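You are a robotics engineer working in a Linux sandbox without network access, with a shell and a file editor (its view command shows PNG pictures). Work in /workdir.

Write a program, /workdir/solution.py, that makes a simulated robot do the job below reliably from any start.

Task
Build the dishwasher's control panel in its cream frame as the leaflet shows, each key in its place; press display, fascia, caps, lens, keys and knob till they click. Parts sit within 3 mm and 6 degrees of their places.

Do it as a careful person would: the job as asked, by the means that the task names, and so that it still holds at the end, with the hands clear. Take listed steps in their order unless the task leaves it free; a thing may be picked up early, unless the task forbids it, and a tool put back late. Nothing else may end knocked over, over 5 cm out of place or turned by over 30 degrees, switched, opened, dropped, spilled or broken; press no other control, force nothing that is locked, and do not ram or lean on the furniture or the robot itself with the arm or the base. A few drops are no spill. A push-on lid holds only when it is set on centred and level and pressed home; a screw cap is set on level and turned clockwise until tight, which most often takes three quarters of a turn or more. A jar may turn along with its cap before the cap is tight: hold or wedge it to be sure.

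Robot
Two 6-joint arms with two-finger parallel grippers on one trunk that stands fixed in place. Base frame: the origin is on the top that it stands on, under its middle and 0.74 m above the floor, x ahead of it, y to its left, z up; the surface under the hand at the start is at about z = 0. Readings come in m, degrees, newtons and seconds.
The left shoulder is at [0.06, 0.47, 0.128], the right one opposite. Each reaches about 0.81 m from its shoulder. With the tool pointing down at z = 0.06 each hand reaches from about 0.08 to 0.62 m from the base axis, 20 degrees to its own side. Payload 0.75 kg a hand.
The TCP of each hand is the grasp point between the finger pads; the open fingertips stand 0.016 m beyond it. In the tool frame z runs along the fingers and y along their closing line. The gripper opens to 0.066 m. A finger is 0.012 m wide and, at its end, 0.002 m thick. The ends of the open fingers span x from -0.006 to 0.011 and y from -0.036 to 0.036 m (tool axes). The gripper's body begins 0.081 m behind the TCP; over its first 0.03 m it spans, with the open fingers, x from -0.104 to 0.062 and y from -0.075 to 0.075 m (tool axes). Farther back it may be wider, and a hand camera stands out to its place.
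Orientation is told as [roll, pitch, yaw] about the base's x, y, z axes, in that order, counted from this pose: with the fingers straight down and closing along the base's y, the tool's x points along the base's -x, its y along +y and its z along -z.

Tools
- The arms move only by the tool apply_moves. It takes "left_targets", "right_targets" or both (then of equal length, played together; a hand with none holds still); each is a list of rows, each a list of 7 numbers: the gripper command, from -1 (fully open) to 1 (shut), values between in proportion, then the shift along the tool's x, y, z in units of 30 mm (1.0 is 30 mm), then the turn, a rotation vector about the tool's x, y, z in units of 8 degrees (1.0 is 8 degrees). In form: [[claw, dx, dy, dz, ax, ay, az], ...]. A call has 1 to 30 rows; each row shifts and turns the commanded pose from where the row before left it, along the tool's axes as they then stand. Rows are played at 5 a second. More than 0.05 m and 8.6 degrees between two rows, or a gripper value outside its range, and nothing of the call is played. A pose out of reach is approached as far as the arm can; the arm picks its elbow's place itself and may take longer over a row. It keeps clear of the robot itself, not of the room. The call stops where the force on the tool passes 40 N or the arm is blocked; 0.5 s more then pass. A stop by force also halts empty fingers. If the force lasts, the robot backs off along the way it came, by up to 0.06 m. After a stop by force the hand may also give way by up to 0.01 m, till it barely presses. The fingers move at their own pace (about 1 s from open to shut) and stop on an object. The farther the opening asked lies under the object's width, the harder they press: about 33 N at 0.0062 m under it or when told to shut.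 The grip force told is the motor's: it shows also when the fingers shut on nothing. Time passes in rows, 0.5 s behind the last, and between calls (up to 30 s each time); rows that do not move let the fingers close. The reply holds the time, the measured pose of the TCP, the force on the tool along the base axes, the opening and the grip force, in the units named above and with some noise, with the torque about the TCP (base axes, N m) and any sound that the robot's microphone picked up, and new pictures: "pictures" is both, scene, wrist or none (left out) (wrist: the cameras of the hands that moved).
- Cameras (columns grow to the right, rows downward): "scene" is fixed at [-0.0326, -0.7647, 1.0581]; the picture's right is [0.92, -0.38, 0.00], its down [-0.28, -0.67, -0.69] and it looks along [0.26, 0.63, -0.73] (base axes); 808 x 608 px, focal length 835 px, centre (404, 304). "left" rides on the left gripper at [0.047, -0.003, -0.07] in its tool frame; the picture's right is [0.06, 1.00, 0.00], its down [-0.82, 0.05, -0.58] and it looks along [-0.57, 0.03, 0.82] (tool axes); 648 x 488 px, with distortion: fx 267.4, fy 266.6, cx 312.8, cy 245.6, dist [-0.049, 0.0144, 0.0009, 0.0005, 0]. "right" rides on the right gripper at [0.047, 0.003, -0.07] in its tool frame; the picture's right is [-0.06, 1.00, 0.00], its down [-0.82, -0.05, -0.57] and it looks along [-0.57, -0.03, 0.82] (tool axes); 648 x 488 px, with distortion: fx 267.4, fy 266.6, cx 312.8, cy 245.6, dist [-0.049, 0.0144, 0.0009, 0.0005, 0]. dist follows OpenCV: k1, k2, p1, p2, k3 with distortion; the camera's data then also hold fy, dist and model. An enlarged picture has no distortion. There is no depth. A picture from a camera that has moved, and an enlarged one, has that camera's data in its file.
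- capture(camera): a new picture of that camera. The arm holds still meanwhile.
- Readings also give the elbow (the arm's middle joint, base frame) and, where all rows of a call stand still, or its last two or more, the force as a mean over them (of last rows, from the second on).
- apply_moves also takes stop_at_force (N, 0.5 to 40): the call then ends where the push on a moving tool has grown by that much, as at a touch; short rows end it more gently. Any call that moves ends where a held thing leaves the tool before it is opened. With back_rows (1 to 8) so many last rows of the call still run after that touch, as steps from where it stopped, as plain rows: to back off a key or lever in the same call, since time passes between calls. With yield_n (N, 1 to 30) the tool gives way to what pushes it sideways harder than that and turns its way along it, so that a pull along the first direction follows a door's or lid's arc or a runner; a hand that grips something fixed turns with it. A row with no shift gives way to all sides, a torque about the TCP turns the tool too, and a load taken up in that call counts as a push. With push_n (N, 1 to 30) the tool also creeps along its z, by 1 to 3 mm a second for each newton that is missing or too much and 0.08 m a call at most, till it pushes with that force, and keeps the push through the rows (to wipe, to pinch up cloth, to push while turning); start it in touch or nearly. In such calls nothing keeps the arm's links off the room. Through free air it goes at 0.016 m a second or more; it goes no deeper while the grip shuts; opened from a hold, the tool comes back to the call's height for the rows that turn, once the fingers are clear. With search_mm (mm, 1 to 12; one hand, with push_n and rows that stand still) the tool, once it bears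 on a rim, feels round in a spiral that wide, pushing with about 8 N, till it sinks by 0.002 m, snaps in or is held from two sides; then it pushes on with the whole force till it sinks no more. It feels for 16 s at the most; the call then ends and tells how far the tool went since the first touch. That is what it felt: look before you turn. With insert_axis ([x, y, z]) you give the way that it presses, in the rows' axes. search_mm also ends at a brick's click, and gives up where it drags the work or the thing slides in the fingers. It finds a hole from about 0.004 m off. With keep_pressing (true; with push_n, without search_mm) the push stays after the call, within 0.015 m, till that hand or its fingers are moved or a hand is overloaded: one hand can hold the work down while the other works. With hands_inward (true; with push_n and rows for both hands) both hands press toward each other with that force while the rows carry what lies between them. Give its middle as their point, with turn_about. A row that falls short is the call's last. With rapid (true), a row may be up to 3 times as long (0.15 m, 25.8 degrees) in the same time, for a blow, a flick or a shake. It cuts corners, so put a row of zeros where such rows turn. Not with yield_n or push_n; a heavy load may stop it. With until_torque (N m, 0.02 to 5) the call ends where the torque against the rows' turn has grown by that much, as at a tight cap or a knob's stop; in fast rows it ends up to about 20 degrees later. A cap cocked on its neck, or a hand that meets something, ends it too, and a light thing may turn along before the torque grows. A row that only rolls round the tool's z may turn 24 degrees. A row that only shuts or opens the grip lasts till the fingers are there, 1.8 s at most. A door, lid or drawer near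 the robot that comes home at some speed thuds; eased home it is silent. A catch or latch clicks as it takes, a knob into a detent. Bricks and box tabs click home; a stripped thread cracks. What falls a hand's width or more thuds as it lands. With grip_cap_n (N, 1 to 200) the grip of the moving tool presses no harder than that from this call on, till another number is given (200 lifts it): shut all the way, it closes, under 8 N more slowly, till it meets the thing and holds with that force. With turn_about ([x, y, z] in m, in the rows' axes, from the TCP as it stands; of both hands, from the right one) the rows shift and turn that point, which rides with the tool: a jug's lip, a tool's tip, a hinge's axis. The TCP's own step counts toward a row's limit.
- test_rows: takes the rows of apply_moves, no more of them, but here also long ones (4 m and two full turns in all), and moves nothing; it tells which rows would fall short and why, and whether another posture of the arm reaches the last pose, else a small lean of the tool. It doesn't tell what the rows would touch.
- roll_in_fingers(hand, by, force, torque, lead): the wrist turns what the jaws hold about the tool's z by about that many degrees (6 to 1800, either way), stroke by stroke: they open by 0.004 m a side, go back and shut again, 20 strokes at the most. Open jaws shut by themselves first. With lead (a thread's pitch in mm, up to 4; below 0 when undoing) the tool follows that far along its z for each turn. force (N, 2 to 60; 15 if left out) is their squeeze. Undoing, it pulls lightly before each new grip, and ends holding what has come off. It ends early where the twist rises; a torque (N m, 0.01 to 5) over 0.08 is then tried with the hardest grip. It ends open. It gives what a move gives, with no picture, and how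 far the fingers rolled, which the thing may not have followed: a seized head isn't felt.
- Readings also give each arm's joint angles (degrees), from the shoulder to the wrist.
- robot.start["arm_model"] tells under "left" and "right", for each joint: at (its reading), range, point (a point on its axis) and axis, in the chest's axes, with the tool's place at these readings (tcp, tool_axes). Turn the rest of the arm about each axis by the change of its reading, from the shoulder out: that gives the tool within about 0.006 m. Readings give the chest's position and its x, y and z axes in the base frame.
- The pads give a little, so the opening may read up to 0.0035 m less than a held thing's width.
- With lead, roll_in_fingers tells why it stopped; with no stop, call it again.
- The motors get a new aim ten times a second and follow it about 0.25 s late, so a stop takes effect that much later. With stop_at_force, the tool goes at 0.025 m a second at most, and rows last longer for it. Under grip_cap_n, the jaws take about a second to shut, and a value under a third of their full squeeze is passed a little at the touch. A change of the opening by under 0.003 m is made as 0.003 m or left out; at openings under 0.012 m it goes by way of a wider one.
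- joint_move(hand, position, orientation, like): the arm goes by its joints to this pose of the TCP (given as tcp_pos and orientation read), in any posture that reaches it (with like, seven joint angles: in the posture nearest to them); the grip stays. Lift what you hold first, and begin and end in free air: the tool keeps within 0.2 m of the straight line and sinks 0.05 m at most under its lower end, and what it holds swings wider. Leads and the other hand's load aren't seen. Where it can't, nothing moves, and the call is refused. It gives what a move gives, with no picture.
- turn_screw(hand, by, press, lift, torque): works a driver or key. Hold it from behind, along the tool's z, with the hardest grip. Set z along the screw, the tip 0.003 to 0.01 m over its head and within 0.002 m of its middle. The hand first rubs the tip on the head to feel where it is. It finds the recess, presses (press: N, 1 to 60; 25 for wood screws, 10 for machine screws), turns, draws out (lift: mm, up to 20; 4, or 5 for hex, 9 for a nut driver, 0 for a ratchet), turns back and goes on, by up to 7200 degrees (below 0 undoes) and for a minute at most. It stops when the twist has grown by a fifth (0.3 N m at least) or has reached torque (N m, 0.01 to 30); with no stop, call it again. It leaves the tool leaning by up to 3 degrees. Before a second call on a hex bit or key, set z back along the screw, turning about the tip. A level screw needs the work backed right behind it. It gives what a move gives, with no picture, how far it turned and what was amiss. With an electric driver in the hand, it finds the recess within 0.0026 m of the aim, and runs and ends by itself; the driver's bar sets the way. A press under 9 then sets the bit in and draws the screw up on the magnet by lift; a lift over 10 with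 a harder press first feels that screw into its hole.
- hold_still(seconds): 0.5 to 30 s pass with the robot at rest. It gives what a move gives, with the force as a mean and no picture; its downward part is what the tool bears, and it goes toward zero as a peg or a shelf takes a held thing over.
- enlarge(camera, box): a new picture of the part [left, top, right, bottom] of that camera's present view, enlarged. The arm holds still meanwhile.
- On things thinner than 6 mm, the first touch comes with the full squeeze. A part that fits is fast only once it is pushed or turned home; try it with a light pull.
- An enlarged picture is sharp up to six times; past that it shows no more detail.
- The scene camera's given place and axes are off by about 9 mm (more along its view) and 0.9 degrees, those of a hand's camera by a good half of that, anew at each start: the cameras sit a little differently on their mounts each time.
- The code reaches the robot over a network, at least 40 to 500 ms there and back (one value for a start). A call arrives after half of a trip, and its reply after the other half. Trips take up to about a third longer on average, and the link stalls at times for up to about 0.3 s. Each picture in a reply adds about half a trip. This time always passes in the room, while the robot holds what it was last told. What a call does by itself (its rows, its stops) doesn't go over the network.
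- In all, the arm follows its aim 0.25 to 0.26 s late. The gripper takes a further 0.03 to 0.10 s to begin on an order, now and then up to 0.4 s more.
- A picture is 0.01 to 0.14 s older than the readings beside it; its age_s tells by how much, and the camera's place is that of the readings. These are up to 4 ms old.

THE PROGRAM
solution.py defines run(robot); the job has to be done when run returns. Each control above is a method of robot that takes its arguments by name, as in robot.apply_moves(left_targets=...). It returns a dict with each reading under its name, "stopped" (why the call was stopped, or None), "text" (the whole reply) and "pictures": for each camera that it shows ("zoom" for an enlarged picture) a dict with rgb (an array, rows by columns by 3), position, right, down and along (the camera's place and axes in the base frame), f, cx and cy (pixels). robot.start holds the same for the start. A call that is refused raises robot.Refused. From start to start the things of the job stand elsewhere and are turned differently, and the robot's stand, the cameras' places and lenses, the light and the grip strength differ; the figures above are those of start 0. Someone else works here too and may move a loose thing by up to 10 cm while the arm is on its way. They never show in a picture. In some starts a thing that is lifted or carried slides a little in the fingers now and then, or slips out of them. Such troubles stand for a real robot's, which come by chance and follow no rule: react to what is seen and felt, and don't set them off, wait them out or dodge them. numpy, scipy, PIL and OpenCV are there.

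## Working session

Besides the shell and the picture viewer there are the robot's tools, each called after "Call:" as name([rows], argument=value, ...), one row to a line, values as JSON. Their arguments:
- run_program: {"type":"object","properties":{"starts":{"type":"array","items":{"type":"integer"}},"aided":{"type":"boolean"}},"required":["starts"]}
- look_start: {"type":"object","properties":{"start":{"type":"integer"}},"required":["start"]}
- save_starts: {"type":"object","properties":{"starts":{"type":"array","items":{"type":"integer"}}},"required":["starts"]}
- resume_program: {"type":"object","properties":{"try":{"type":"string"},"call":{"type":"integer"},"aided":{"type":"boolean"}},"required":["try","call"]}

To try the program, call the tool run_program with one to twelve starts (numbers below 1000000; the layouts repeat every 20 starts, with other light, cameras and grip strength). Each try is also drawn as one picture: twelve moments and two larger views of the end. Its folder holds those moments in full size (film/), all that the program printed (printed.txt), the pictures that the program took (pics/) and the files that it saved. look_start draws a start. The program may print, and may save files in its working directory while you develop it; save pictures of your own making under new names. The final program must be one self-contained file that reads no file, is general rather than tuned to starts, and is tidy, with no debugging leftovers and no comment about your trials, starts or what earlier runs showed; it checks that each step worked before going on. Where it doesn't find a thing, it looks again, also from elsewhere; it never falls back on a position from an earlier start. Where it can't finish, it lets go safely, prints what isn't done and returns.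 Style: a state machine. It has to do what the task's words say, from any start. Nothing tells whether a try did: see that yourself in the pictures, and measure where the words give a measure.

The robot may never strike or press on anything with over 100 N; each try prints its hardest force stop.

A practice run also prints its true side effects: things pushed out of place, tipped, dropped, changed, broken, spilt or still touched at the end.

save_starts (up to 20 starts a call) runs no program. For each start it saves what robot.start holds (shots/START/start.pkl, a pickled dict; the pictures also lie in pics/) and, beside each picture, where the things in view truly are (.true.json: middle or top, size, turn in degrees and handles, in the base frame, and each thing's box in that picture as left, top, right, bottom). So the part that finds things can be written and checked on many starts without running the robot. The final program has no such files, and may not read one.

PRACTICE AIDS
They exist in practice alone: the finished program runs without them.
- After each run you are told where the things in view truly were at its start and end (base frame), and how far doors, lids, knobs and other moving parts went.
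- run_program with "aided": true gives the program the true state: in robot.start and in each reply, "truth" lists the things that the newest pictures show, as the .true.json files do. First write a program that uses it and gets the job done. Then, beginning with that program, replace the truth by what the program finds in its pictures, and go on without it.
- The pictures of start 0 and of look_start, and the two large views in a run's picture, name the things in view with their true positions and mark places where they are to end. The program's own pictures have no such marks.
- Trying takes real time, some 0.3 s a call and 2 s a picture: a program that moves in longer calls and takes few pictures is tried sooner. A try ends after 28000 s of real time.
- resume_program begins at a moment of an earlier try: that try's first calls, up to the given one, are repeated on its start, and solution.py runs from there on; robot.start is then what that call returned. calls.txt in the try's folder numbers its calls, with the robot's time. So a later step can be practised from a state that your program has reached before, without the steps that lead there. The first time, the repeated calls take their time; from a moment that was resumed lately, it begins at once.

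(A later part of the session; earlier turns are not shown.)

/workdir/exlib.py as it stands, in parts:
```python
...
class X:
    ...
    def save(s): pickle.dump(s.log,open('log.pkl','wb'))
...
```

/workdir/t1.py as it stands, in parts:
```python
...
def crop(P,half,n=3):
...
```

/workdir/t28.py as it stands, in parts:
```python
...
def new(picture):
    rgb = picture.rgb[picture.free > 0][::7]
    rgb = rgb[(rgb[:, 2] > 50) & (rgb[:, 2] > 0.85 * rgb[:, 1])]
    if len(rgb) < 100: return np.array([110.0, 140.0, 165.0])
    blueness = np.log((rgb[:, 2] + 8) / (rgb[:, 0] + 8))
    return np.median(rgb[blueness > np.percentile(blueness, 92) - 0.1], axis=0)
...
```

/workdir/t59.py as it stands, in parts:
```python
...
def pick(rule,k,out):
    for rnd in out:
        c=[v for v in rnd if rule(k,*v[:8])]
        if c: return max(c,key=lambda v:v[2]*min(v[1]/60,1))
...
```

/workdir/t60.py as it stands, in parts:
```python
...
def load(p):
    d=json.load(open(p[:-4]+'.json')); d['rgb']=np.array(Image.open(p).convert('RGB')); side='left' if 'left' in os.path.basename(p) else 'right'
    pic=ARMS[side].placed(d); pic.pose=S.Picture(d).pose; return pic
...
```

View /workdir/runs/045_start361/film.png

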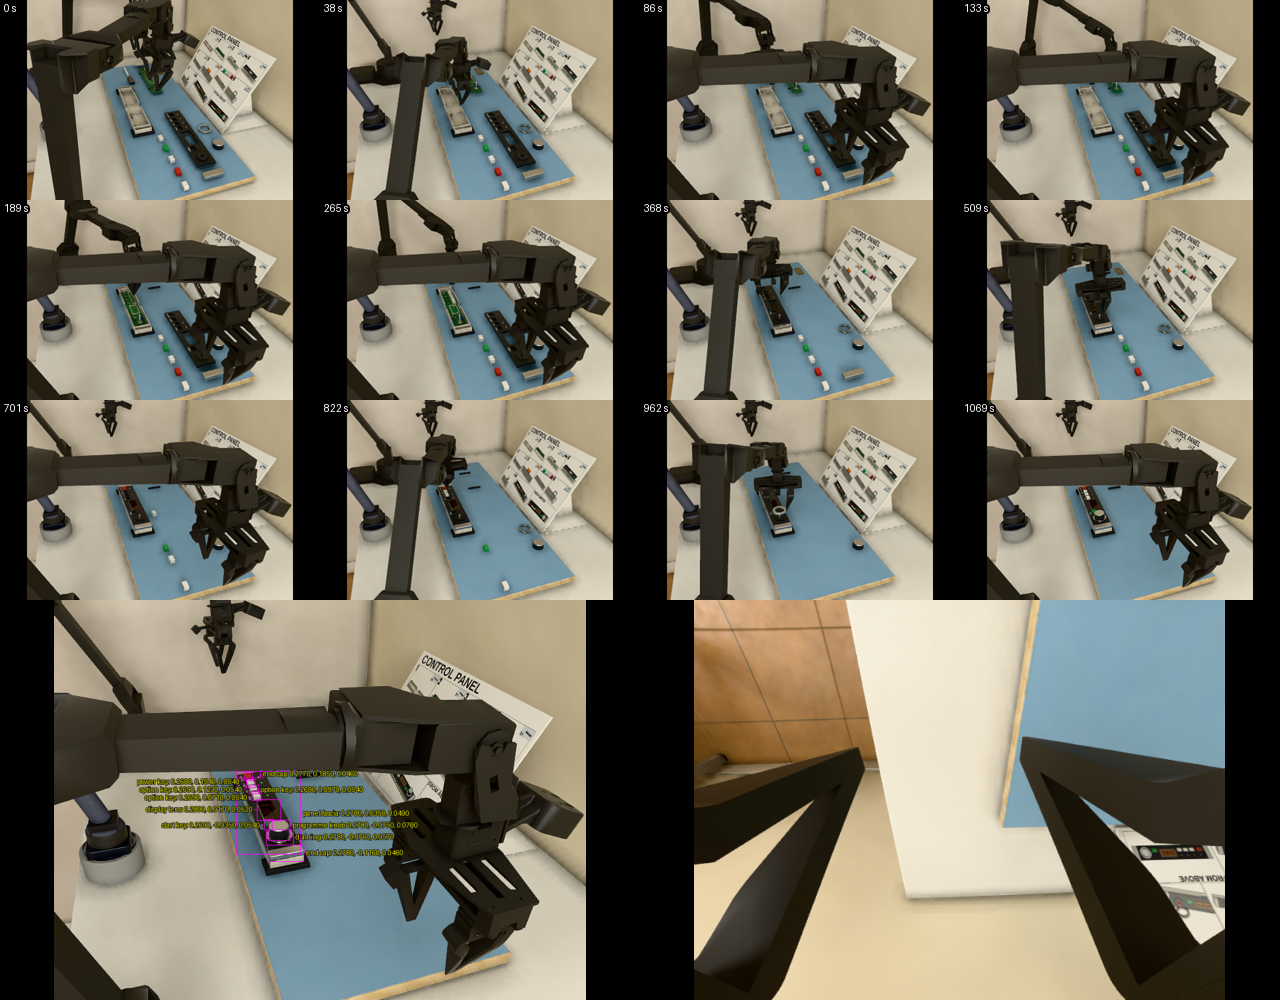

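Call:
run_program(starts=[362,363,364,365,366,367,368,369,370,371,372,373])

```text
start 362: the program ran to its end; ended at 875 s after 546 calls; force stops 0; side effects: none; picture: runs/046_start362/film.png
truly, at the start (base frame, m): circuit board middle [0.408, 0.205, 0.05], turned -90.0 degrees; light guide middle [0.323, 0.33, 0.028], turned -90.0 degrees; dial ring middle [0.485, -0.215, 0.025], turned -90.0 degrees; display module middle [0.323, 0.22, 0.028], turned -90.0 degrees; panel fascia middle [0.408, -0.235, 0.032], turned -90.0 degrees; end cap middle [0.408, 0.38, 0.031], turned -90.0 degrees; end cap middle [0.408, -0.41, 0.031], turned -90.0 degrees; display lens middle [0.481, 0.285, 0.027], turned -90.0 degrees; power key middle [0.323, -0.37, 0.029], turned -90.0 degrees; option key middle [0.323, -0.22, 0.029], turned -90.0 degrees; option key middle [0.323, -0.32, 0.029], turned -90.0 degrees; option key middle [0.323, -0.42, 0.029], turned -90.0 degrees; start key middle [0.323, -0.27, 0.029], turned -90.0 degrees; programme knob middle [0.485, -0.305, 0.031], turned -90.0 degrees; panel frame middle [0.278, -0.015, 0.033], turned -90.0 degrees; panel kit board middle [0.363, -0.015, 0.016], turned -90.0 degrees
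truly, at the end (base frame, m): circuit board middle [0.278, -0.016, 0.05], turned -90.0 degrees; dial ring middle [0.278, -0.126, 0.057], turned -89.0 degrees; panel fascia middle [0.278, -0.015, 0.049], turned -90.0 degrees; end cap middle [0.278, 0.135, 0.046], turned -90.0 degrees; end cap middle [0.278, -0.166, 0.046], turned -90.0 degrees; display lens middle [0.28, -0.033, 0.052], turned -90.0 degrees; power key middle [0.269, 0.104, 0.054], turned -89.0 degrees; option key middle [0.269, 0.073, 0.054], turned -88.0 degrees; option key middle [0.269, 0.047, 0.054], turned -90.0 degrees; option key middle [0.269, 0.021, 0.054], turned -90.0 degrees; start key middle [0.269, -0.085, 0.054], turned -89.0 degrees; programme knob middle [0.277, -0.126, 0.07], turned -90.0 degrees
The panel is built.

start 363: the program ran to its end; ended at 1169 s after 612 calls; force stops 0; side effects: none; picture: runs/046_start363/film.png
truly, at the start (base frame, m): circuit board middle [0.408, 0.255, 0.05], turned -90.0 degrees; light guide middle [0.323, 0.38, 0.028], turned -90.0 degrees; dial ring middle [0.485, -0.165, 0.025], turned -90.0 degrees; display module middle [0.323, 0.27, 0.028], turned -90.0 degrees; panel fascia middle [0.408, -0.185, 0.032], turned -90.0 degrees; end cap middle [0.408, 0.43, 0.031], turned -90.0 degrees; end cap middle [0.408, -0.36, 0.031], turned -90.0 degrees; display lens middle [0.481, 0.335, 0.027], turned -90.0 degrees; power key middle [0.323, -0.32, 0.029], turned -90.0 degrees; option key middle [0.323, -0.17, 0.029], turned -90.0 degrees; option key middle [0.323, -0.27, 0.029], turned -90.0 degrees; option key middle [0.323, -0.37, 0.029], turned -90.0 degrees; start key middle [0.323, -0.22, 0.029], turned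 -90.0 degrees; programme knob middle [0.485, -0.255, 0.031], turned -90.0 degrees; panel frame middle [0.278, 0.035, 0.033], turned -90.0 degrees; panel kit board middle [0.363, 0.035, 0.016], turned -90.0 degrees
truly, at the end (base frame, m): circuit board middle [0.278, 0.035, 0.05], turned -90.0 degrees; dial ring middle [0.277, -0.075, 0.057], turned -89.0 degrees; panel fascia middle [0.278, 0.035, 0.049], turned -90.0 degrees; end cap middle [0.278, 0.186, 0.046], turned -89.0 degrees; end cap middle [0.278, -0.115, 0.046], turned -90.0 degrees; display lens middle [0.28, 0.017, 0.052], turned -90.0 degrees; power key middle [0.269, 0.154, 0.054], turned -90.0 degrees; option key middle [0.269, 0.123, 0.054], turned -90.0 degrees; option key middle [0.269, 0.097, 0.054], turned -90.0 degrees; option key middle [0.269, 0.071, 0.054], turned -90.0 degrees; start key middle [0.268, -0.035, 0.054], turned -90.0 degrees; programme knob middle [0.277, -0.075, 0.07], turned -90.0 degrees
On/Off key: it may have slid in the fingers
The panel is built.

start 364: the program ran to its end; ended at 1089 s after 627 calls; force stops 0; side effects: none; picture: runs/046_start364/film.png
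truly, at the start (base frame, m): circuit board middle [0.408, 0.255, 0.05], turned -90.0 degrees; light guide middle [0.323, 0.38, 0.028], turned -90.0 degrees; dial ring middle [0.485, -0.165, 0.025], turned -90.0 degrees; display module middle [0.323, 0.27, 0.028], turned -90.0 degrees; panel fascia middle [0.408, -0.185, 0.032], turned -90.0 degrees; end cap middle [0.408, 0.43, 0.031], turned -90.0 degrees; end cap middle [0.408, -0.36, 0.031], turned -90.0 degrees; display lens middle [0.481, 0.335, 0.027], turned -90.0 degrees; power key middle [0.323, -0.32, 0.029], turned -90.0 degrees; option key middle [0.323, -0.17, 0.029], turned -90.0 degrees; option key middle [0.323, -0.27, 0.029], turned -90.0 degrees; option key middle [0.323, -0.37, 0.029], turned -90.0 degrees; start key middle [0.323, -0.22, 0.029], turned -90.0 degrees; programme knob middle [0.485, -0.255, 0.031], turned -90.0 degrees; panel frame middle [0.278, 0.035, 0.033], turned -90.0 degrees; panel kit board middle [0.363, 0.035, 0.016], turned -90.0 degrees
truly, at the end (base frame, m): circuit board middle [0.277, 0.036, 0.05], turned -90.0 degrees; dial ring middle [0.277, -0.075, 0.057], turned -90.0 degrees; panel fascia middle [0.277, 0.035, 0.049], turned -90.0 degrees; end cap middle [0.277, 0.186, 0.046], turned -90.0 degrees; end cap middle [0.278, -0.115, 0.046], turned -90.0 degrees; display lens middle [0.279, 0.017, 0.052], turned -89.0 degrees; power key middle [0.269, 0.154, 0.054], turned -90.0 degrees; option key middle [0.269, 0.123, 0.054], turned -90.0 degrees; option key middle [0.269, 0.097, 0.054], turned -89.0 degrees; option key middle [0.269, 0.071, 0.054], turned -89.0 degrees; start key middle [0.268, -0.035, 0.054], turned -90.0 degrees; programme knob middle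 [0.278, -0.074, 0.07], turned -90.0 degrees
Dry key: the part is not where it was seen
Delay key: the part is not where it was seen
The panel is built.

start 365: the program ran to its end; ended at 1077 s after 632 calls; force stops 0; side effects: none; picture: runs/046_start365/film.png
truly, at the start (base frame, m): circuit board middle [0.408, 0.305, 0.05], turned -90.0 degrees; light guide middle [0.323, 0.43, 0.028], turned -90.0 degrees; dial ring middle [0.485, -0.115, 0.025], turned -90.0 degrees; display module middle [0.323, 0.32, 0.028], turned -90.0 degrees; panel fascia middle [0.408, -0.135, 0.032], turned -90.0 degrees; end cap middle [0.408, 0.48, 0.031], turned -90.0 degrees; end cap middle [0.408, -0.31, 0.031], turned -90.0 degrees; display lens middle [0.481, 0.385, 0.027], turned -90.0 degrees; power key middle [0.323, -0.27, 0.029], turned -90.0 degrees; option key middle [0.323, -0.12, 0.029], turned -90.0 degrees; option key middle [0.323, -0.22, 0.029], turned -90.0 degrees; option key middle [0.323, -0.32, 0.029], turned -90.0 degrees; start key middle [0.323, -0.17, 0.029], turned -90.0 degrees; programme knob middle [0.485, -0.205, 0.031], turned -90.0 degrees; panel frame middle [0.278, 0.085, 0.033], turned -90.0 degrees; panel kit board middle [0.363, 0.085, 0.016], turned -90.0 degrees
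truly, at the end (base frame, m): circuit board middle [0.278, 0.086, 0.05], turned -90.0 degrees; dial ring middle [0.278, -0.025, 0.057], turned -90.0 degrees; panel fascia middle [0.278, 0.085, 0.049], turned -90.0 degrees; end cap middle [0.278, 0.236, 0.046], turned -90.0 degrees; end cap middle [0.278, -0.065, 0.046], turned -90.0 degrees; display lens middle [0.28, 0.067, 0.052], turned -90.0 degrees; power key middle [0.269, 0.204, 0.054], turned -90.0 degrees; option key middle [0.269, 0.173, 0.054], turned -90.0 degrees; option key middle [0.269, 0.147, 0.054], turned -90.0 degrees; option key middle [0.269, 0.121, 0.054], turned -90.0 degrees; start key middle [0.269, 0.015, 0.054], turned -90.0 degrees; programme knob middle [0.278, -0.024, 0.07], turned -91.0 degrees; panel frame middle [0.278, 0.085, 0.033], turned -90.0 degrees; panel kit board middle [0.363, 0.085, 0.016], turned -90.0 degrees
Dry key: the part is not where it was seen
Delay key: the part is not where it was seen
The panel is built.

start 366: the program ran to its end; ended at 1141 s after 584 calls; force stops 0; side effects: none; picture: runs/046_start366/film.png
truly, at the start (base frame, m): circuit board middle [0.408, 0.255, 0.05], turned -90.0 degrees; light guide middle [0.323, 0.38, 0.028], turned -90.0 degrees; dial ring middle [0.485, -0.165, 0.025], turned -90.0 degrees; display module middle [0.323, 0.27, 0.028], turned -90.0 degrees; panel fascia middle [0.408, -0.185, 0.032], turned -90.0 degrees; end cap middle [0.408, 0.43, 0.031], turned -90.0 degrees; end cap middle [0.408, -0.36, 0.031], turned -90.0 degrees; display lens middle [0.481, 0.335, 0.027], turned -90.0 degrees; power key middle [0.323, -0.32, 0.029], turned -90.0 degrees; option key middle [0.323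, -0.17, 0.029], turned -90.0 degrees; option key middle [0.323, -0.27, 0.029], turned -90.0 degrees; option key middle [0.323, -0.37, 0.029], turned -90.0 degrees; start key middle [0.323, -0.22, 0.029], turned -90.0 degrees; programme knob middle [0.485, -0.255, 0.031], turned -90.0 degrees; panel frame middle [0.278, 0.035, 0.033], turned -90.0 degrees; panel kit board middle [0.363, 0.035, 0.016], turned -90.0 degrees
truly, at the end (base frame, m): circuit board middle [0.278, 0.034, 0.05], turned -90.0 degrees; dial ring middle [0.278, -0.076, 0.057], turned -90.0 degrees; panel fascia middle [0.278, 0.034, 0.049], turned -90.0 degrees; end cap middle [0.278, 0.185, 0.046], turned -90.0 degrees; end cap middle [0.278, -0.116, 0.046], turned -90.0 degrees; display lens middle [0.28, 0.016, 0.052], turned -90.0 degrees; power key middle [0.268, 0.153, 0.054], turned -90.0 degrees; option key middle [0.269, 0.122, 0.054], turned -90.0 degrees; option key middle [0.269, 0.096, 0.054], turned -90.0 degrees; option key middle [0.269, 0.07, 0.054], turned -90.0 degrees; start key middle [0.269, -0.036, 0.054], turned -90.0 degrees; programme knob middle [0.278, -0.076, 0.07], turned -90.0 degrees
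Half key: it may have slid in the fingers
The panel is built.

start 367: the program ran to its end; ended at 1142 s after 607 calls; force stops 0; side effects: none; picture: runs/046_start367/film.png
truly, at the start (base frame, m): circuit board middle [0.408, 0.305, 0.05], turned -90.0 degrees; light guide middle [0.323, 0.43, 0.028], turned -90.0 degrees; dial ring middle [0.485, -0.115, 0.025], turned -90.0 degrees; display module middle [0.323, 0.32, 0.028], turned -90.0 degrees; panel fascia middle [0.408, -0.135, 0.032], turned -90.0 degrees; end cap middle [0.408, 0.48, 0.031], turned -90.0 degrees; end cap middle [0.408, -0.31, 0.031], turned -90.0 degrees; display lens middle [0.481, 0.385, 0.027], turned -90.0 degrees; power key middle [0.323, -0.27, 0.029], turned -90.0 degrees; option key middle [0.323, -0.12, 0.029], turned -90.0 degrees; option key middle [0.323, -0.22, 0.029], turned -90.0 degrees; option key middle [0.323, -0.32, 0.029], turned -90.0 degrees; start key middle [0.323, -0.17, 0.029], turned -90.0 degrees; programme knob middle [0.485, -0.205, 0.031], turned -90.0 degrees; panel frame middle [0.278, 0.085, 0.033], turned -90.0 degrees; panel kit board middle [0.363, 0.085, 0.016], turned -90.0 degrees
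truly, at the end (base frame, m): circuit board middle [0.278, 0.086, 0.05], turned -90.0 degrees; dial ring middle [0.278, -0.026, 0.057], turned -89.0 degrees; panel fascia middle [0.278, 0.085, 0.049], turned -90.0 degrees; end cap middle [0.278, 0.235, 0.046], turned -90.0 degrees; end cap middle [0.279, -0.065, 0.046], turned -90.0 degrees; display lens middle [0.28, 0.067, 0.052], turned -90.0 degrees; power key middle [0.27, 0.204, 0.054], turned -89.0 degrees; option key middle [0.27, 0.173, 0.054], turned -90.0 degrees; option key middle [0.27, 0.147, 0.054], turned -90.0 degrees; option key middle [0.27, 0.121, 0.054], turned -90.0 degrees; start key middle [0.269, 0.015, 0.054], turned -90.0 degrees; programme knob middle [0.278, -0.024, 0.07], turned -95.0 degrees; panel frame middle [0.278, 0.085, 0.033], turned -90.0 degrees; panel kit board middle [0.363, 0.085, 0.016], turned -90.0 degrees
The panel is built.

start 368: the program ran to its end; ended at 1025 s after 643 calls; force stops 0; side effects: none; picture: runs/046_start368/film.png
truly, at the start (base frame, m): circuit board middle [0.408, 0.305, 0.05], turned -90.0 degrees; light guide middle [0.323, 0.43, 0.028], turned -90.0 degrees; dial ring middle [0.485, -0.115, 0.025], turned -90.0 degrees; display module middle [0.323, 0.32, 0.028], turned -90.0 degrees; panel fascia middle [0.408, -0.135, 0.032], turned -90.0 degrees; end cap middle [0.408, 0.48, 0.031], turned -90.0 degrees; end cap middle [0.408, -0.31, 0.031], turned -90.0 degrees; display lens middle [0.481, 0.385, 0.027], turned -90.0 degrees; power key middle [0.323, -0.27, 0.029], turned -90.0 degrees; option key middle [0.323, -0.12, 0.029], turned -90.0 degrees; option key middle [0.323, -0.22, 0.029], turned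 -90.0 degrees; option key middle [0.323, -0.32, 0.029], turned -90.0 degrees; start key middle [0.323, -0.17, 0.029], turned -90.0 degrees; programme knob middle [0.485, -0.205, 0.031], turned -90.0 degrees; panel frame middle [0.278, 0.085, 0.033], turned -90.0 degrees; panel kit board middle [0.363, 0.085, 0.016], turned -90.0 degrees
truly, at the end (base frame, m): circuit board middle [0.278, 0.085, 0.05], turned -90.0 degrees; dial ring middle [0.277, -0.026, 0.057], turned -90.0 degrees; panel fascia middle [0.278, 0.085, 0.049], turned -90.0 degrees; end cap middle [0.278, 0.235, 0.046], turned -90.0 degrees; end cap middle [0.277, -0.066, 0.046], turned -90.0 degrees; display lens middle [0.28, 0.067, 0.052], turned -90.0 degrees; power key middle [0.269, 0.204, 0.054], turned -90.0 degrees; option key middle [0.269, 0.173, 0.054], turned -90.0 degrees; option key middle [0.269, 0.147, 0.054], turned -90.0 degrees; option key middle [0.269, 0.121, 0.054], turned -91.0 degrees; start key middle [0.269, 0.015, 0.054], turned -90.0 degrees; programme knob middle [0.278, -0.025, 0.07], turned -90.0 degrees; panel frame middle [0.278, 0.085, 0.033], turned -90.0 degrees; panel kit board middle [0.363, 0.085, 0.016], turned -90.0 degrees
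light guide: it may have slid in the fingers
lens: the part is not where it was seen
The panel is built.

start 369: the program ran to its end; ended at 1096 s after 598 calls; force stops 0; side effects: none; picture: runs/046_start369/film.png
truly, at the start (base frame, m): circuit board middle [0.408, 0.255, 0.05], turned -90.0 degrees; light guide middle [0.323, 0.38, 0.028], turned -90.0 degrees; dial ring middle [0.485, -0.165, 0.025], turned -90.0 degrees; display module middle [0.323, 0.27, 0.028], turned -90.0 degrees; panel fascia middle [0.408, -0.185, 0.032], turned -90.0 degrees; end cap middle [0.408, 0.43, 0.031], turned -90.0 degrees; end cap middle [0.408, -0.36, 0.031], turned -90.0 degrees; display lens middle [0.481, 0.335, 0.027], turned -90.0 degrees; power key middle [0.323, -0.32, 0.029], turned -90.0 degrees; option key middle [0.323, -0.17, 0.029], turned -90.0 degrees; option key middle [0.323, -0.27, 0.029], turned -90.0 degrees; option key middle [0.323, -0.37, 0.029], turned -90.0 degrees; start key middle [0.323, -0.22, 0.029], turned -90.0 degrees; programme knob middle [0.485, -0.255, 0.031], turned -90.0 degrees; panel frame middle [0.278, 0.035, 0.033], turned -90.0 degrees; panel kit board middle [0.363, 0.035, 0.016], turned -90.0 degrees
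truly, at the end (base frame, m): circuit board middle [0.278, 0.035, 0.05], turned -90.0 degrees; dial ring middle [0.278, -0.076, 0.057], turned -90.0 degrees; panel fascia middle [0.278, 0.035, 0.049], turned -90.0 degrees; end cap middle [0.278, 0.185, 0.046], turned -90.0 degrees; end cap middle [0.278, -0.115, 0.046], turned -90.0 degrees; display lens middle [0.28, 0.017, 0.052], turned -90.0 degrees; power key middle [0.269, 0.154, 0.054], turned -90.0 degrees; option key middle [0.269, 0.123, 0.054], turned -90.0 degrees; option key middle [0.269, 0.097, 0.054], turned -90.0 degrees; option key middle [0.269, 0.071, 0.054], turned -90.0 degrees; start key middle [0.269, -0.035, 0.054], turned -90.0 degrees; programme knob middle [0.278, -0.075, 0.07], turned -90.0 degrees
The panel is built.

start 370: the program ran to its end; ended at 1022 s after 585 calls; force stops 0; side effects: none; picture: runs/046_start370/film.png
truly, at the start (base frame, m): circuit board middle [0.408, 0.205, 0.05], turned -90.0 degrees; light guide middle [0.323, 0.33, 0.028], turned -90.0 degrees; dial ring middle [0.485, -0.215, 0.025], turned -90.0 degrees; display module middle [0.323, 0.22, 0.028], turned -90.0 degrees; panel fascia middle [0.408, -0.235, 0.032], turned -90.0 degrees; end cap middle [0.408, 0.38, 0.031], turned -90.0 degrees; end cap middle [0.408, -0.41, 0.031], turned -90.0 degrees; display lens middle [0.481, 0.285, 0.027], turned -90.0 degrees; power key middle [0.323, -0.37, 0.029], turned -90.0 degrees; option key middle [0.323, -0.22, 0.029], turned -90.0 degrees; option key middle [0.323, -0.32, 0.029], turned -90.0 degrees; option key middle [0.323, -0.42, 0.029], turned -90.0 degrees; start key middle [0.323, -0.27, 0.029], turned -90.0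 degrees; programme knob middle [0.485, -0.305, 0.031], turned -90.0 degrees; panel frame middle [0.278, -0.015, 0.033], turned -90.0 degrees; panel kit board middle [0.363, -0.015, 0.016], turned -90.0 degrees
truly, at the end (base frame, m): circuit board middle [0.278, -0.015, 0.05], turned -90.0 degrees; dial ring middle [0.278, -0.124, 0.057], turned -90.0 degrees; panel fascia middle [0.278, -0.015, 0.049], turned -90.0 degrees; end cap middle [0.278, 0.136, 0.046], turned -90.0 degrees; end cap middle [0.278, -0.165, 0.046], turned -90.0 degrees; display lens middle [0.28, -0.033, 0.052], turned -90.0 degrees; power key middle [0.269, 0.104, 0.054], turned -90.0 degrees; option key middle [0.269, 0.073, 0.054], turned -90.0 degrees; option key middle [0.269, 0.047, 0.054], turned -90.0 degrees; option key middle [0.269, 0.021, 0.054], turned -90.0 degrees; start key middle [0.269, -0.085, 0.054], turned -90.0 degrees; programme knob middle [0.277, -0.125, 0.07], turned -90.0 degrees
light guide: the part is not where it was seen
light guide: it may have slid in the fingers
The panel is built.

start 371: the program ran to its end; ended at 1129 s after 581 calls; force stops 0; side effects: none; picture: runs/046_start371/film.png
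truly, at the start (base frame, m): circuit board middle [0.408, 0.205, 0.05], turned -90.0 degrees; light guide middle [0.323, 0.33, 0.028], turned -90.0 degrees; dial ring middle [0.485, -0.215, 0.025], turned -90.0 degrees; display module middle [0.323, 0.22, 0.028], turned -90.0 degrees; panel fascia middle [0.408, -0.235, 0.032], turned -90.0 degrees; end cap middle [0.408, 0.38, 0.031], turned -90.0 degrees; end cap middle [0.408, -0.41, 0.031], turned -90.0 degrees; display lens middle [0.481, 0.285, 0.027], turned -90.0 degrees; power key middle [0.323, -0.37, 0.029], turned -90.0 degrees; option key middle [0.323, -0.22, 0.029], turned -90.0 degrees; option key middle [0.323, -0.32, 0.029], turned -90.0 degrees; option key middle [0.323, -0.42, 0.029], turned -90.0 degrees; start key middle [0.323, -0.27, 0.029], turned -90.0 degrees; programme knob middle [0.485, -0.305, 0.031], turned -90.0 degrees; panel frame middle [0.278, -0.015, 0.033], turned -90.0 degrees; panel kit board middle [0.363, -0.015, 0.016], turned -90.0 degrees
truly, at the end (base frame, m): circuit board middle [0.278, -0.014, 0.05], turned -90.0 degrees; dial ring middle [0.277, -0.125, 0.057], turned -91.0 degrees; panel fascia middle [0.278, -0.015, 0.049], turned -90.0 degrees; end cap middle [0.278, 0.135, 0.046], turned -90.0 degrees; end cap middle [0.278, -0.165, 0.046], turned -90.0 degrees; display lens middle [0.28, -0.033, 0.052], turned -90.0 degrees; power key middle [0.269, 0.104, 0.054], turned -90.0 degrees; option key middle [0.269, 0.073, 0.054], turned -90.0 degrees; option key middle [0.269, 0.047, 0.054], turned -90.0 degrees; option key middle [0.269, 0.021, 0.054], turned -90.0 degrees; start key middle [0.268, -0.085, 0.054], turned -90.0 degrees; programme knob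 middle [0.278, -0.124, 0.07], turned -90.0 degrees
Delay key: it did not go in
The panel is built.

start 372: the program ran to its end; ended at 939 s after 581 calls; force stops 0; side effects: none; picture: runs/046_start372/film.png
truly, at the start (base frame, m): circuit board middle [0.408, 0.255, 0.05], turned -90.0 degrees; light guide middle [0.323, 0.38, 0.028], turned -90.0 degrees; dial ring middle [0.485, -0.165, 0.025], turned -90.0 degrees; display module middle [0.323, 0.27, 0.028], turned -90.0 degrees; panel fascia middle [0.408, -0.185, 0.032], turned -90.0 degrees; end cap middle [0.408, 0.43, 0.031], turned -90.0 degrees; end cap middle [0.408, -0.36, 0.031], turned -90.0 degrees; display lens middle [0.481, 0.335, 0.027], turned -90.0 degrees; power key middle [0.323, -0.32, 0.029], turned -90.0 degrees; option key middle [0.323, -0.17, 0.029], turned -90.0 degrees; option key middle [0.323, -0.27, 0.029], turned -90.0 degrees; option key middle [0.323, -0.37, 0.029], turned -90.0 degrees; start key middle [0.323, -0.22, 0.029], turned -90.0 degrees; programme knob middle [0.485, -0.255, 0.031], turned -90.0 degrees; panel frame middle [0.278, 0.035, 0.033], turned -90.0 degrees; panel kit board middle [0.363, 0.035, 0.016], turned -90.0 degrees
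truly, at the end (base frame, m): circuit board middle [0.278, 0.036, 0.05], turned -90.0 degrees; dial ring middle [0.279, -0.075, 0.057], turned -90.0 degrees; panel fascia middle [0.278, 0.036, 0.049], turned -90.0 degrees; end cap middle [0.278, 0.186, 0.046], turned -90.0 degrees; end cap middle [0.279, -0.115, 0.046], turned -90.0 degrees; display lens middle [0.28, 0.018, 0.052], turned -90.0 degrees; power key middle [0.269, 0.155, 0.054], turned -90.0 degrees; option key middle [0.269, 0.124, 0.054], turned -90.0 degrees; option key middle [0.269, 0.098, 0.054], turned -90.0 degrees; option key middle [0.269, 0.072, 0.054], turned -90.0 degrees; start key middle [0.27, -0.034, 0.054], turned -90.0 degrees; programme knob middle [0.279, -0.074, 0.07], turned -89.0 degrees; panel frame middle [0.278, 0.036, 0.033], turned -90.0 degrees
light guide: the part is not where it was seen
The panel is built.

start 373: the program ran to its end; ended at 975 s after 597 calls; force stops 0; side effects: none; picture: runs/046_start373/film.png
truly, at the start (base frame, m): circuit board middle [0.408, 0.255, 0.05], turned -90.0 degrees; light guide middle [0.323, 0.38, 0.028], turned -90.0 degrees; dial ring middle [0.485, -0.165, 0.025], turned -90.0 degrees; display module middle [0.323, 0.27, 0.028], turned -90.0 degrees; panel fascia middle [0.408, -0.185, 0.032], turned -90.0 degrees; end cap middle [0.408, 0.43, 0.031], turned -90.0 degrees; end cap middle [0.408, -0.36, 0.031], turned -90.0 degrees; display lens middle [0.481, 0.335, 0.027], turned -90.0 degrees; power key middle [0.323, -0.32, 0.029], turned -90.0 degrees; option key middle [0.323, -0.17, 0.029], turned -90.0 degrees; option key middle [0.323, -0.27, 0.029], turned -90.0 degrees; option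 key middle [0.323, -0.37, 0.029], turned -90.0 degrees; start key middle [0.323, -0.22, 0.029], turned -90.0 degrees; programme knob middle [0.485, -0.255, 0.031], turned -90.0 degrees; panel frame middle [0.278, 0.035, 0.033], turned -90.0 degrees; panel kit board middle [0.363, 0.035, 0.016], turned -90.0 degrees
truly, at the end (base frame, m): circuit board middle [0.279, 0.036, 0.05], turned -90.0 degrees; dial ring middle [0.278, -0.075, 0.057], turned -90.0 degrees; panel fascia middle [0.279, 0.036, 0.049], turned -90.0 degrees; end cap middle [0.278, 0.186, 0.046], turned -90.0 degrees; end cap middle [0.279, -0.115, 0.046], turned -90.0 degrees; display lens middle [0.281, 0.018, 0.052], turned -90.0 degrees; power key middle [0.27, 0.155, 0.054], turned -91.0 degrees; option key middle [0.27, 0.124, 0.054], turned -90.0 degrees; option key middle [0.27, 0.098, 0.054], turned -90.0 degrees; option key middle [0.27, 0.072, 0.054], turned -90.0 degrees; start key middle [0.27, -0.034, 0.054], turned -90.0 degrees; programme knob middle [0.28, -0.074, 0.07], turned -90.0 degrees
light guide: it may have slid in the fingers
fascia: stopped in row 5 (right hand): the held thing left the tool
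The panel is built.
```

```bash
cd /workdir && python3 - <<'E'
import glob,json,os,numpy as np
from PIL import Image,ImageDraw
ds=sorted(glob.glob('runs/04[56]_start*'))
def sheet(pick,out,w=330):
    h=w*488//648; S=Image.new('RGB',(6*w,4*h))
    for i,d in enumerate(ds):
        im=Image.open(pick(d)).convert('RGB').resize((w,h),Image.LANCZOS); ImageDraw.Draw(im).text((4,4),d[-3:],fill=(255,255,0)); S.paste(im,(i%6*w,i//6*h))
    S.save(out)
sheet(lambda d:sorted(glob.glob(d+'/pics/*_left.png'))[-1],'/tmp/endL.png')
sheet(lambda d:sorted(glob.glob(d+'/pics/*_right.png'))[-1],'/tmp/endR.png')
E
cat runs/04[56]_start*/printed.txt | sed 's/^[^:]*: //' | sort | uniq -c; for p in "slid" "not where" "left the tool" "did not go"; do echo "$p: $(grep -l "$p" runs/04[56]_start*/printed.txt | wc -l) tries"; done
```

```text
     24 The panel is built.
      1 it did not go in
     11 it may have slid in the fingers
      1 stopped in row 5 (right hand): the held thing left the tool
     16 the part is not where it was seen
slid: 9 tries
not where: 10 tries
left the tool: 1 tries
did not go: 1 tries
```

View /tmp/endL.png

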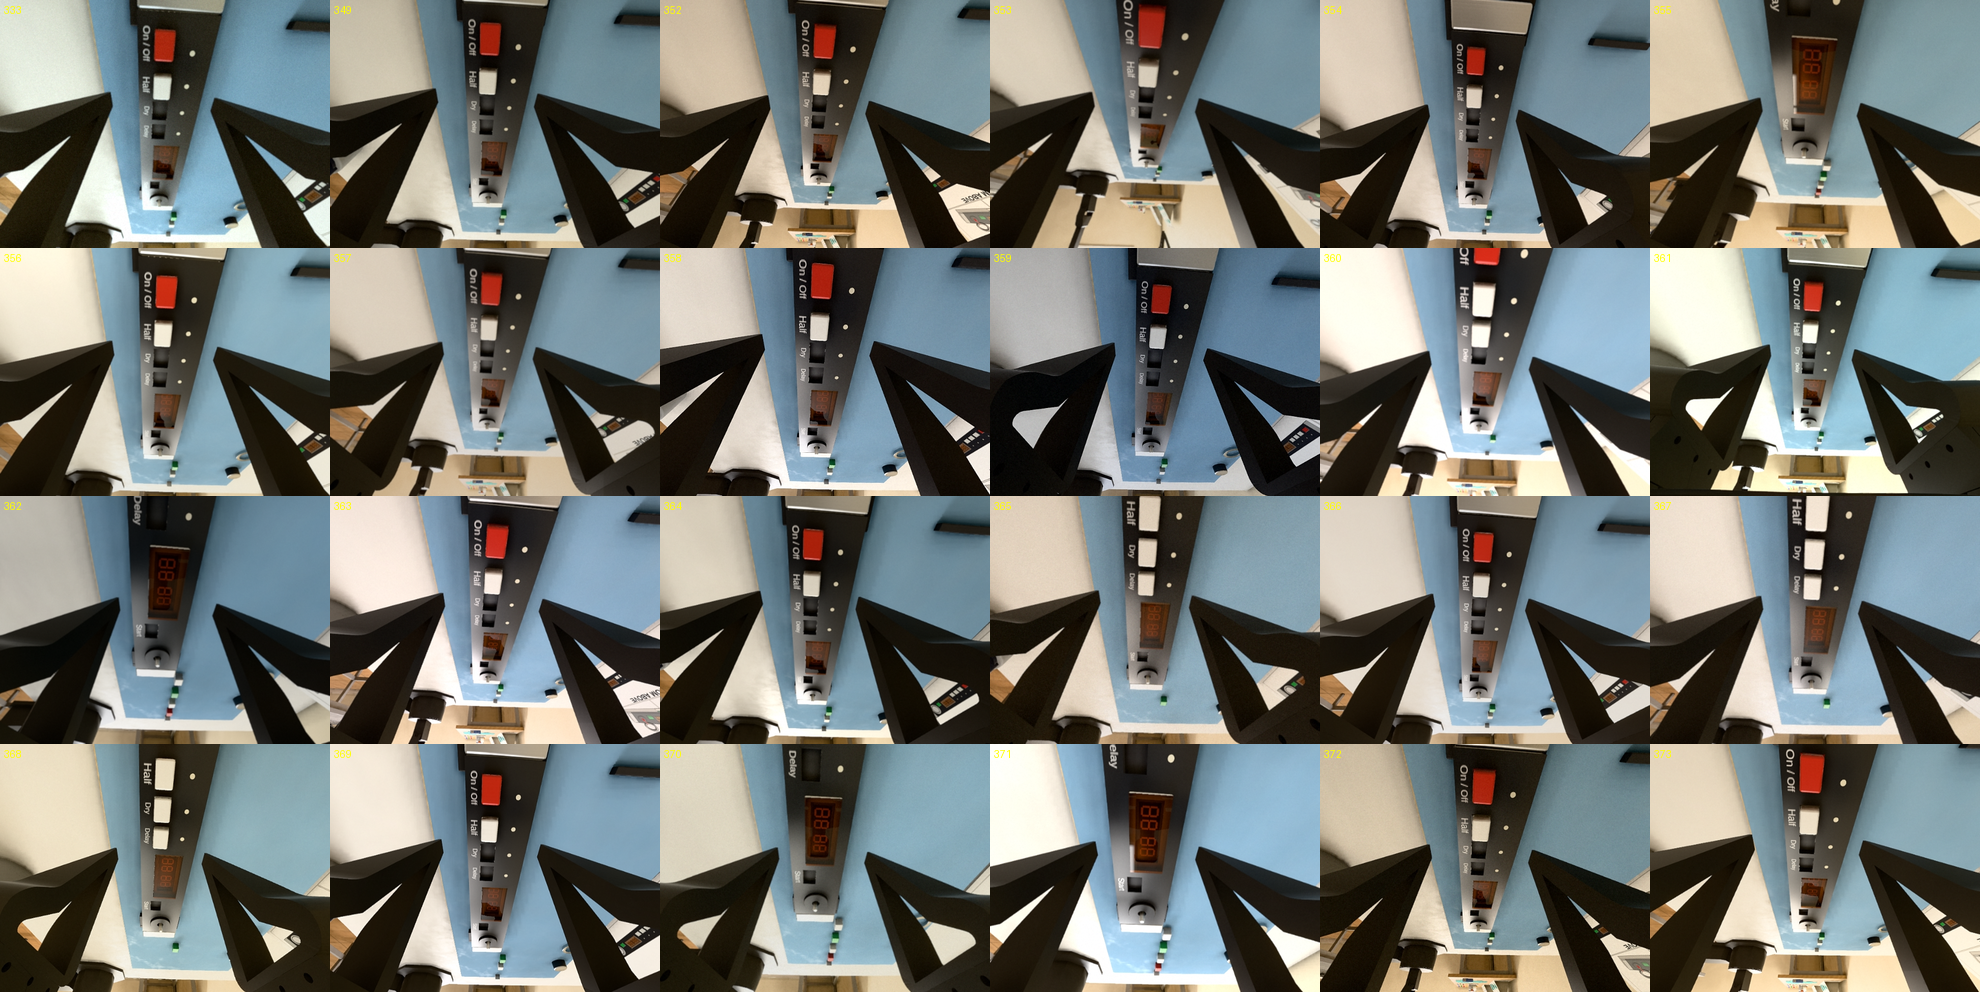

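View /tmp/endR.png

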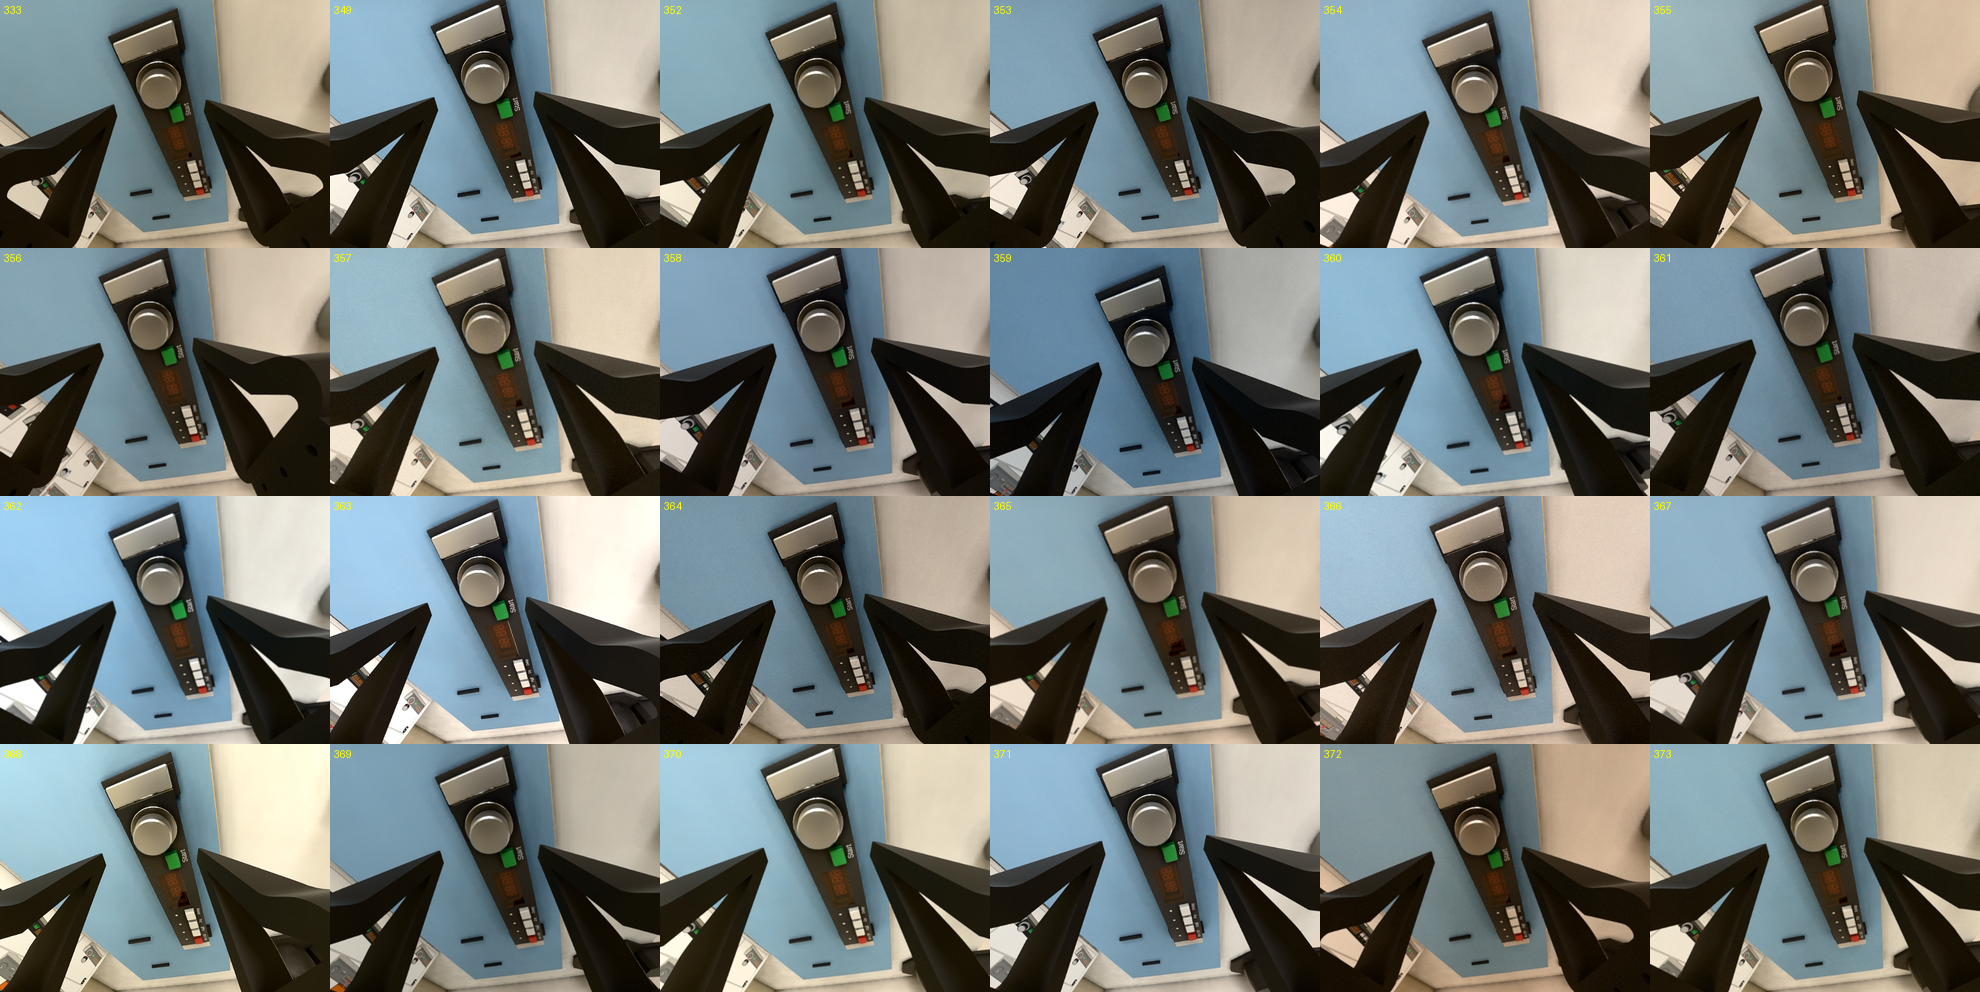

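```bash
cd /workdir && python3 - <<'E'
import glob,json,os,numpy as np
from PIL import Image,ImageDraw
ds=sorted(glob.glob('runs/04[56]_start*'))
def pick(d):
    n=lambda p:int(os.path.basename(p).split('_')[0])
    z=[p for p in sorted(glob.glob(d+'/pics/*_zoom.png'),key=n)]
    first=next(n(p) for p in z if json.load(open(p[:-4]+'.json'))['position'][1]<-0.12)
    return [p for p in sorted(glob.glob(d+'/pics/*_left.png'),key=n) if n(p)<first][-1]
w,h=240,330; S=Image.new('RGB',(8*w,3*h))
for i,d in enumerate(ds):
    im=Image.open(pick(d)).convert('RGB').crop((190,0,450,358)).resize((w,h),Image.LANCZOS); ImageDraw.Draw(im).text((4,4),d[-3:],fill=(255,0,0)); S.paste(im,(i%8*w,i//8*h))
S.save('/tmp/guide.png')
E
md5sum solution.py bak/final_045.py runs/046_start373/solution.py; grep -nE "open\(|truth|pickle|imwrite|save\(|start [0-9]|TODO|debug" solution.py; grep -c "" solution.py; grep -n "print(" solution.py
```

```text
45a9fc7b41ddfc1da1c0d75cdcd07d69  solution.py
45a9fc7b41ddfc1da1c0d75cdcd07d69  bak/final_045.py
45a9fc7b41ddfc1da1c0d75cdcd07d69  runs/046_start373/solution.py
1798
1333:                print(f'{self.todo[0].name if self.todo else "parking"}: {trouble}')
1341:        print('Not done: ' + ', '.join(step.name for step in self.todo) if self.todo else 'The panel is built.')
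```

View /tmp/guide.png

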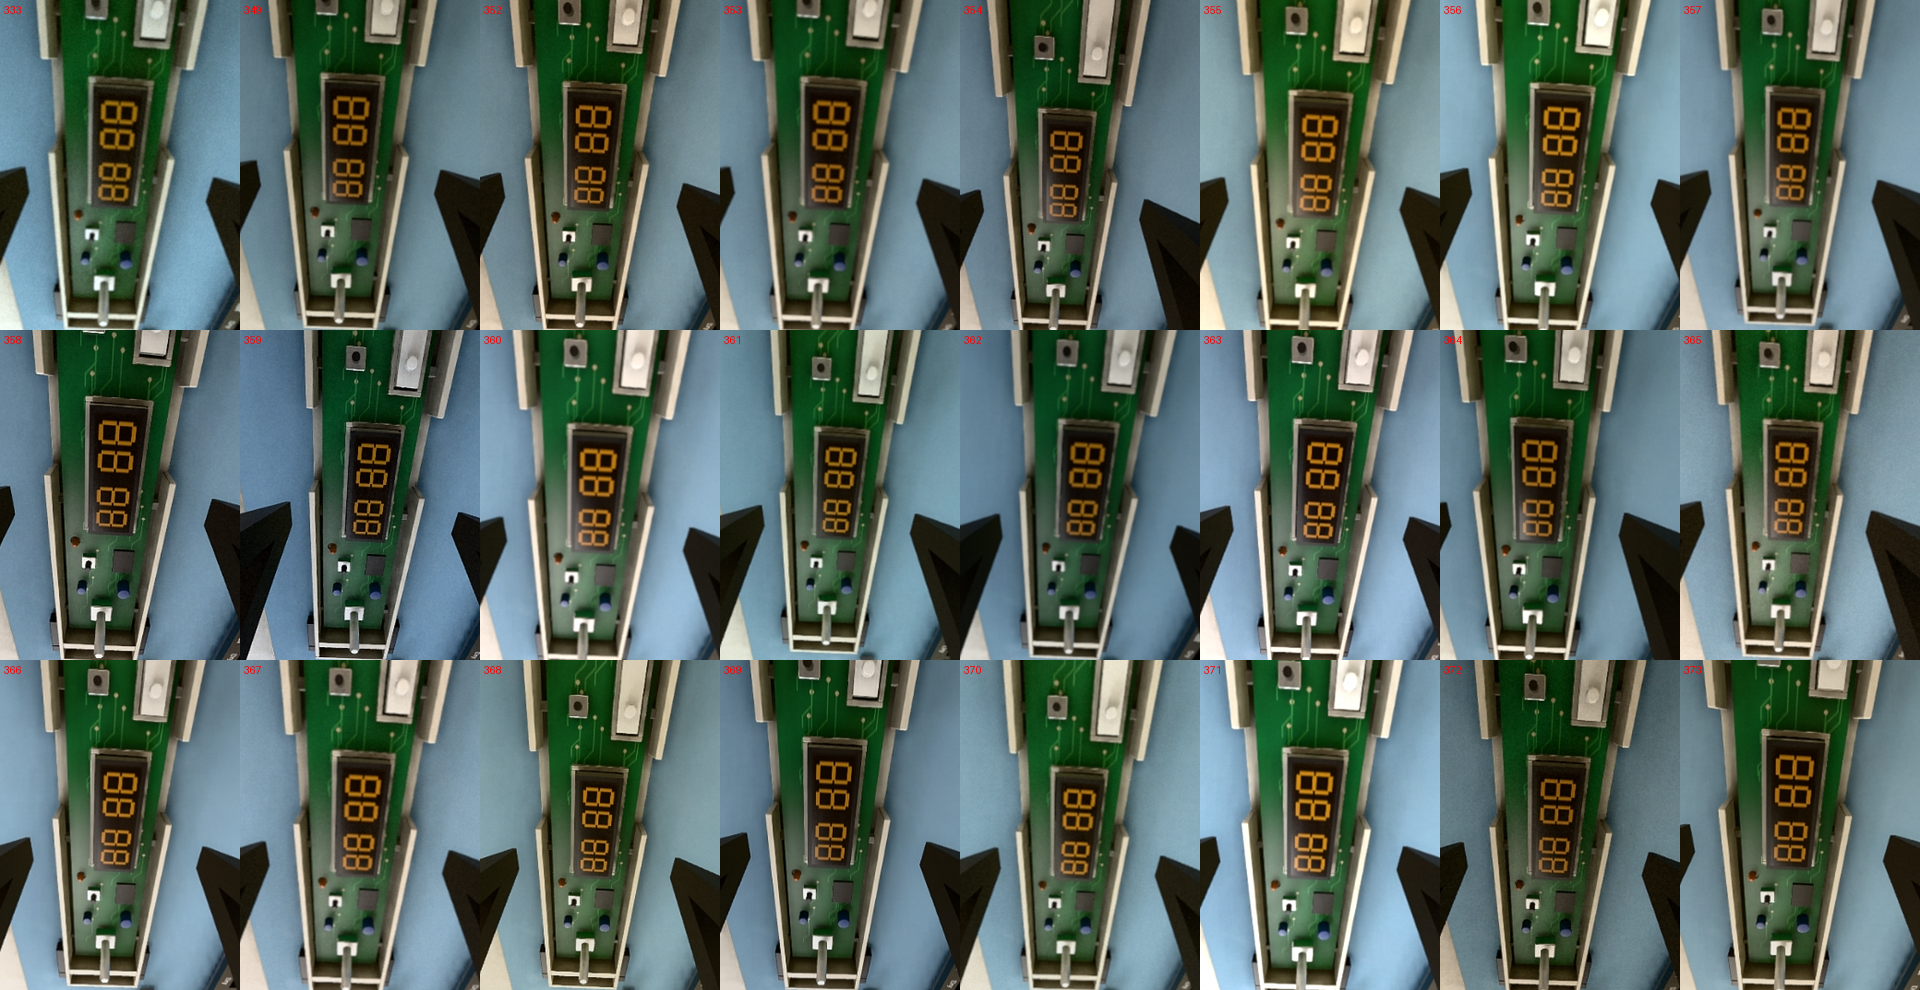

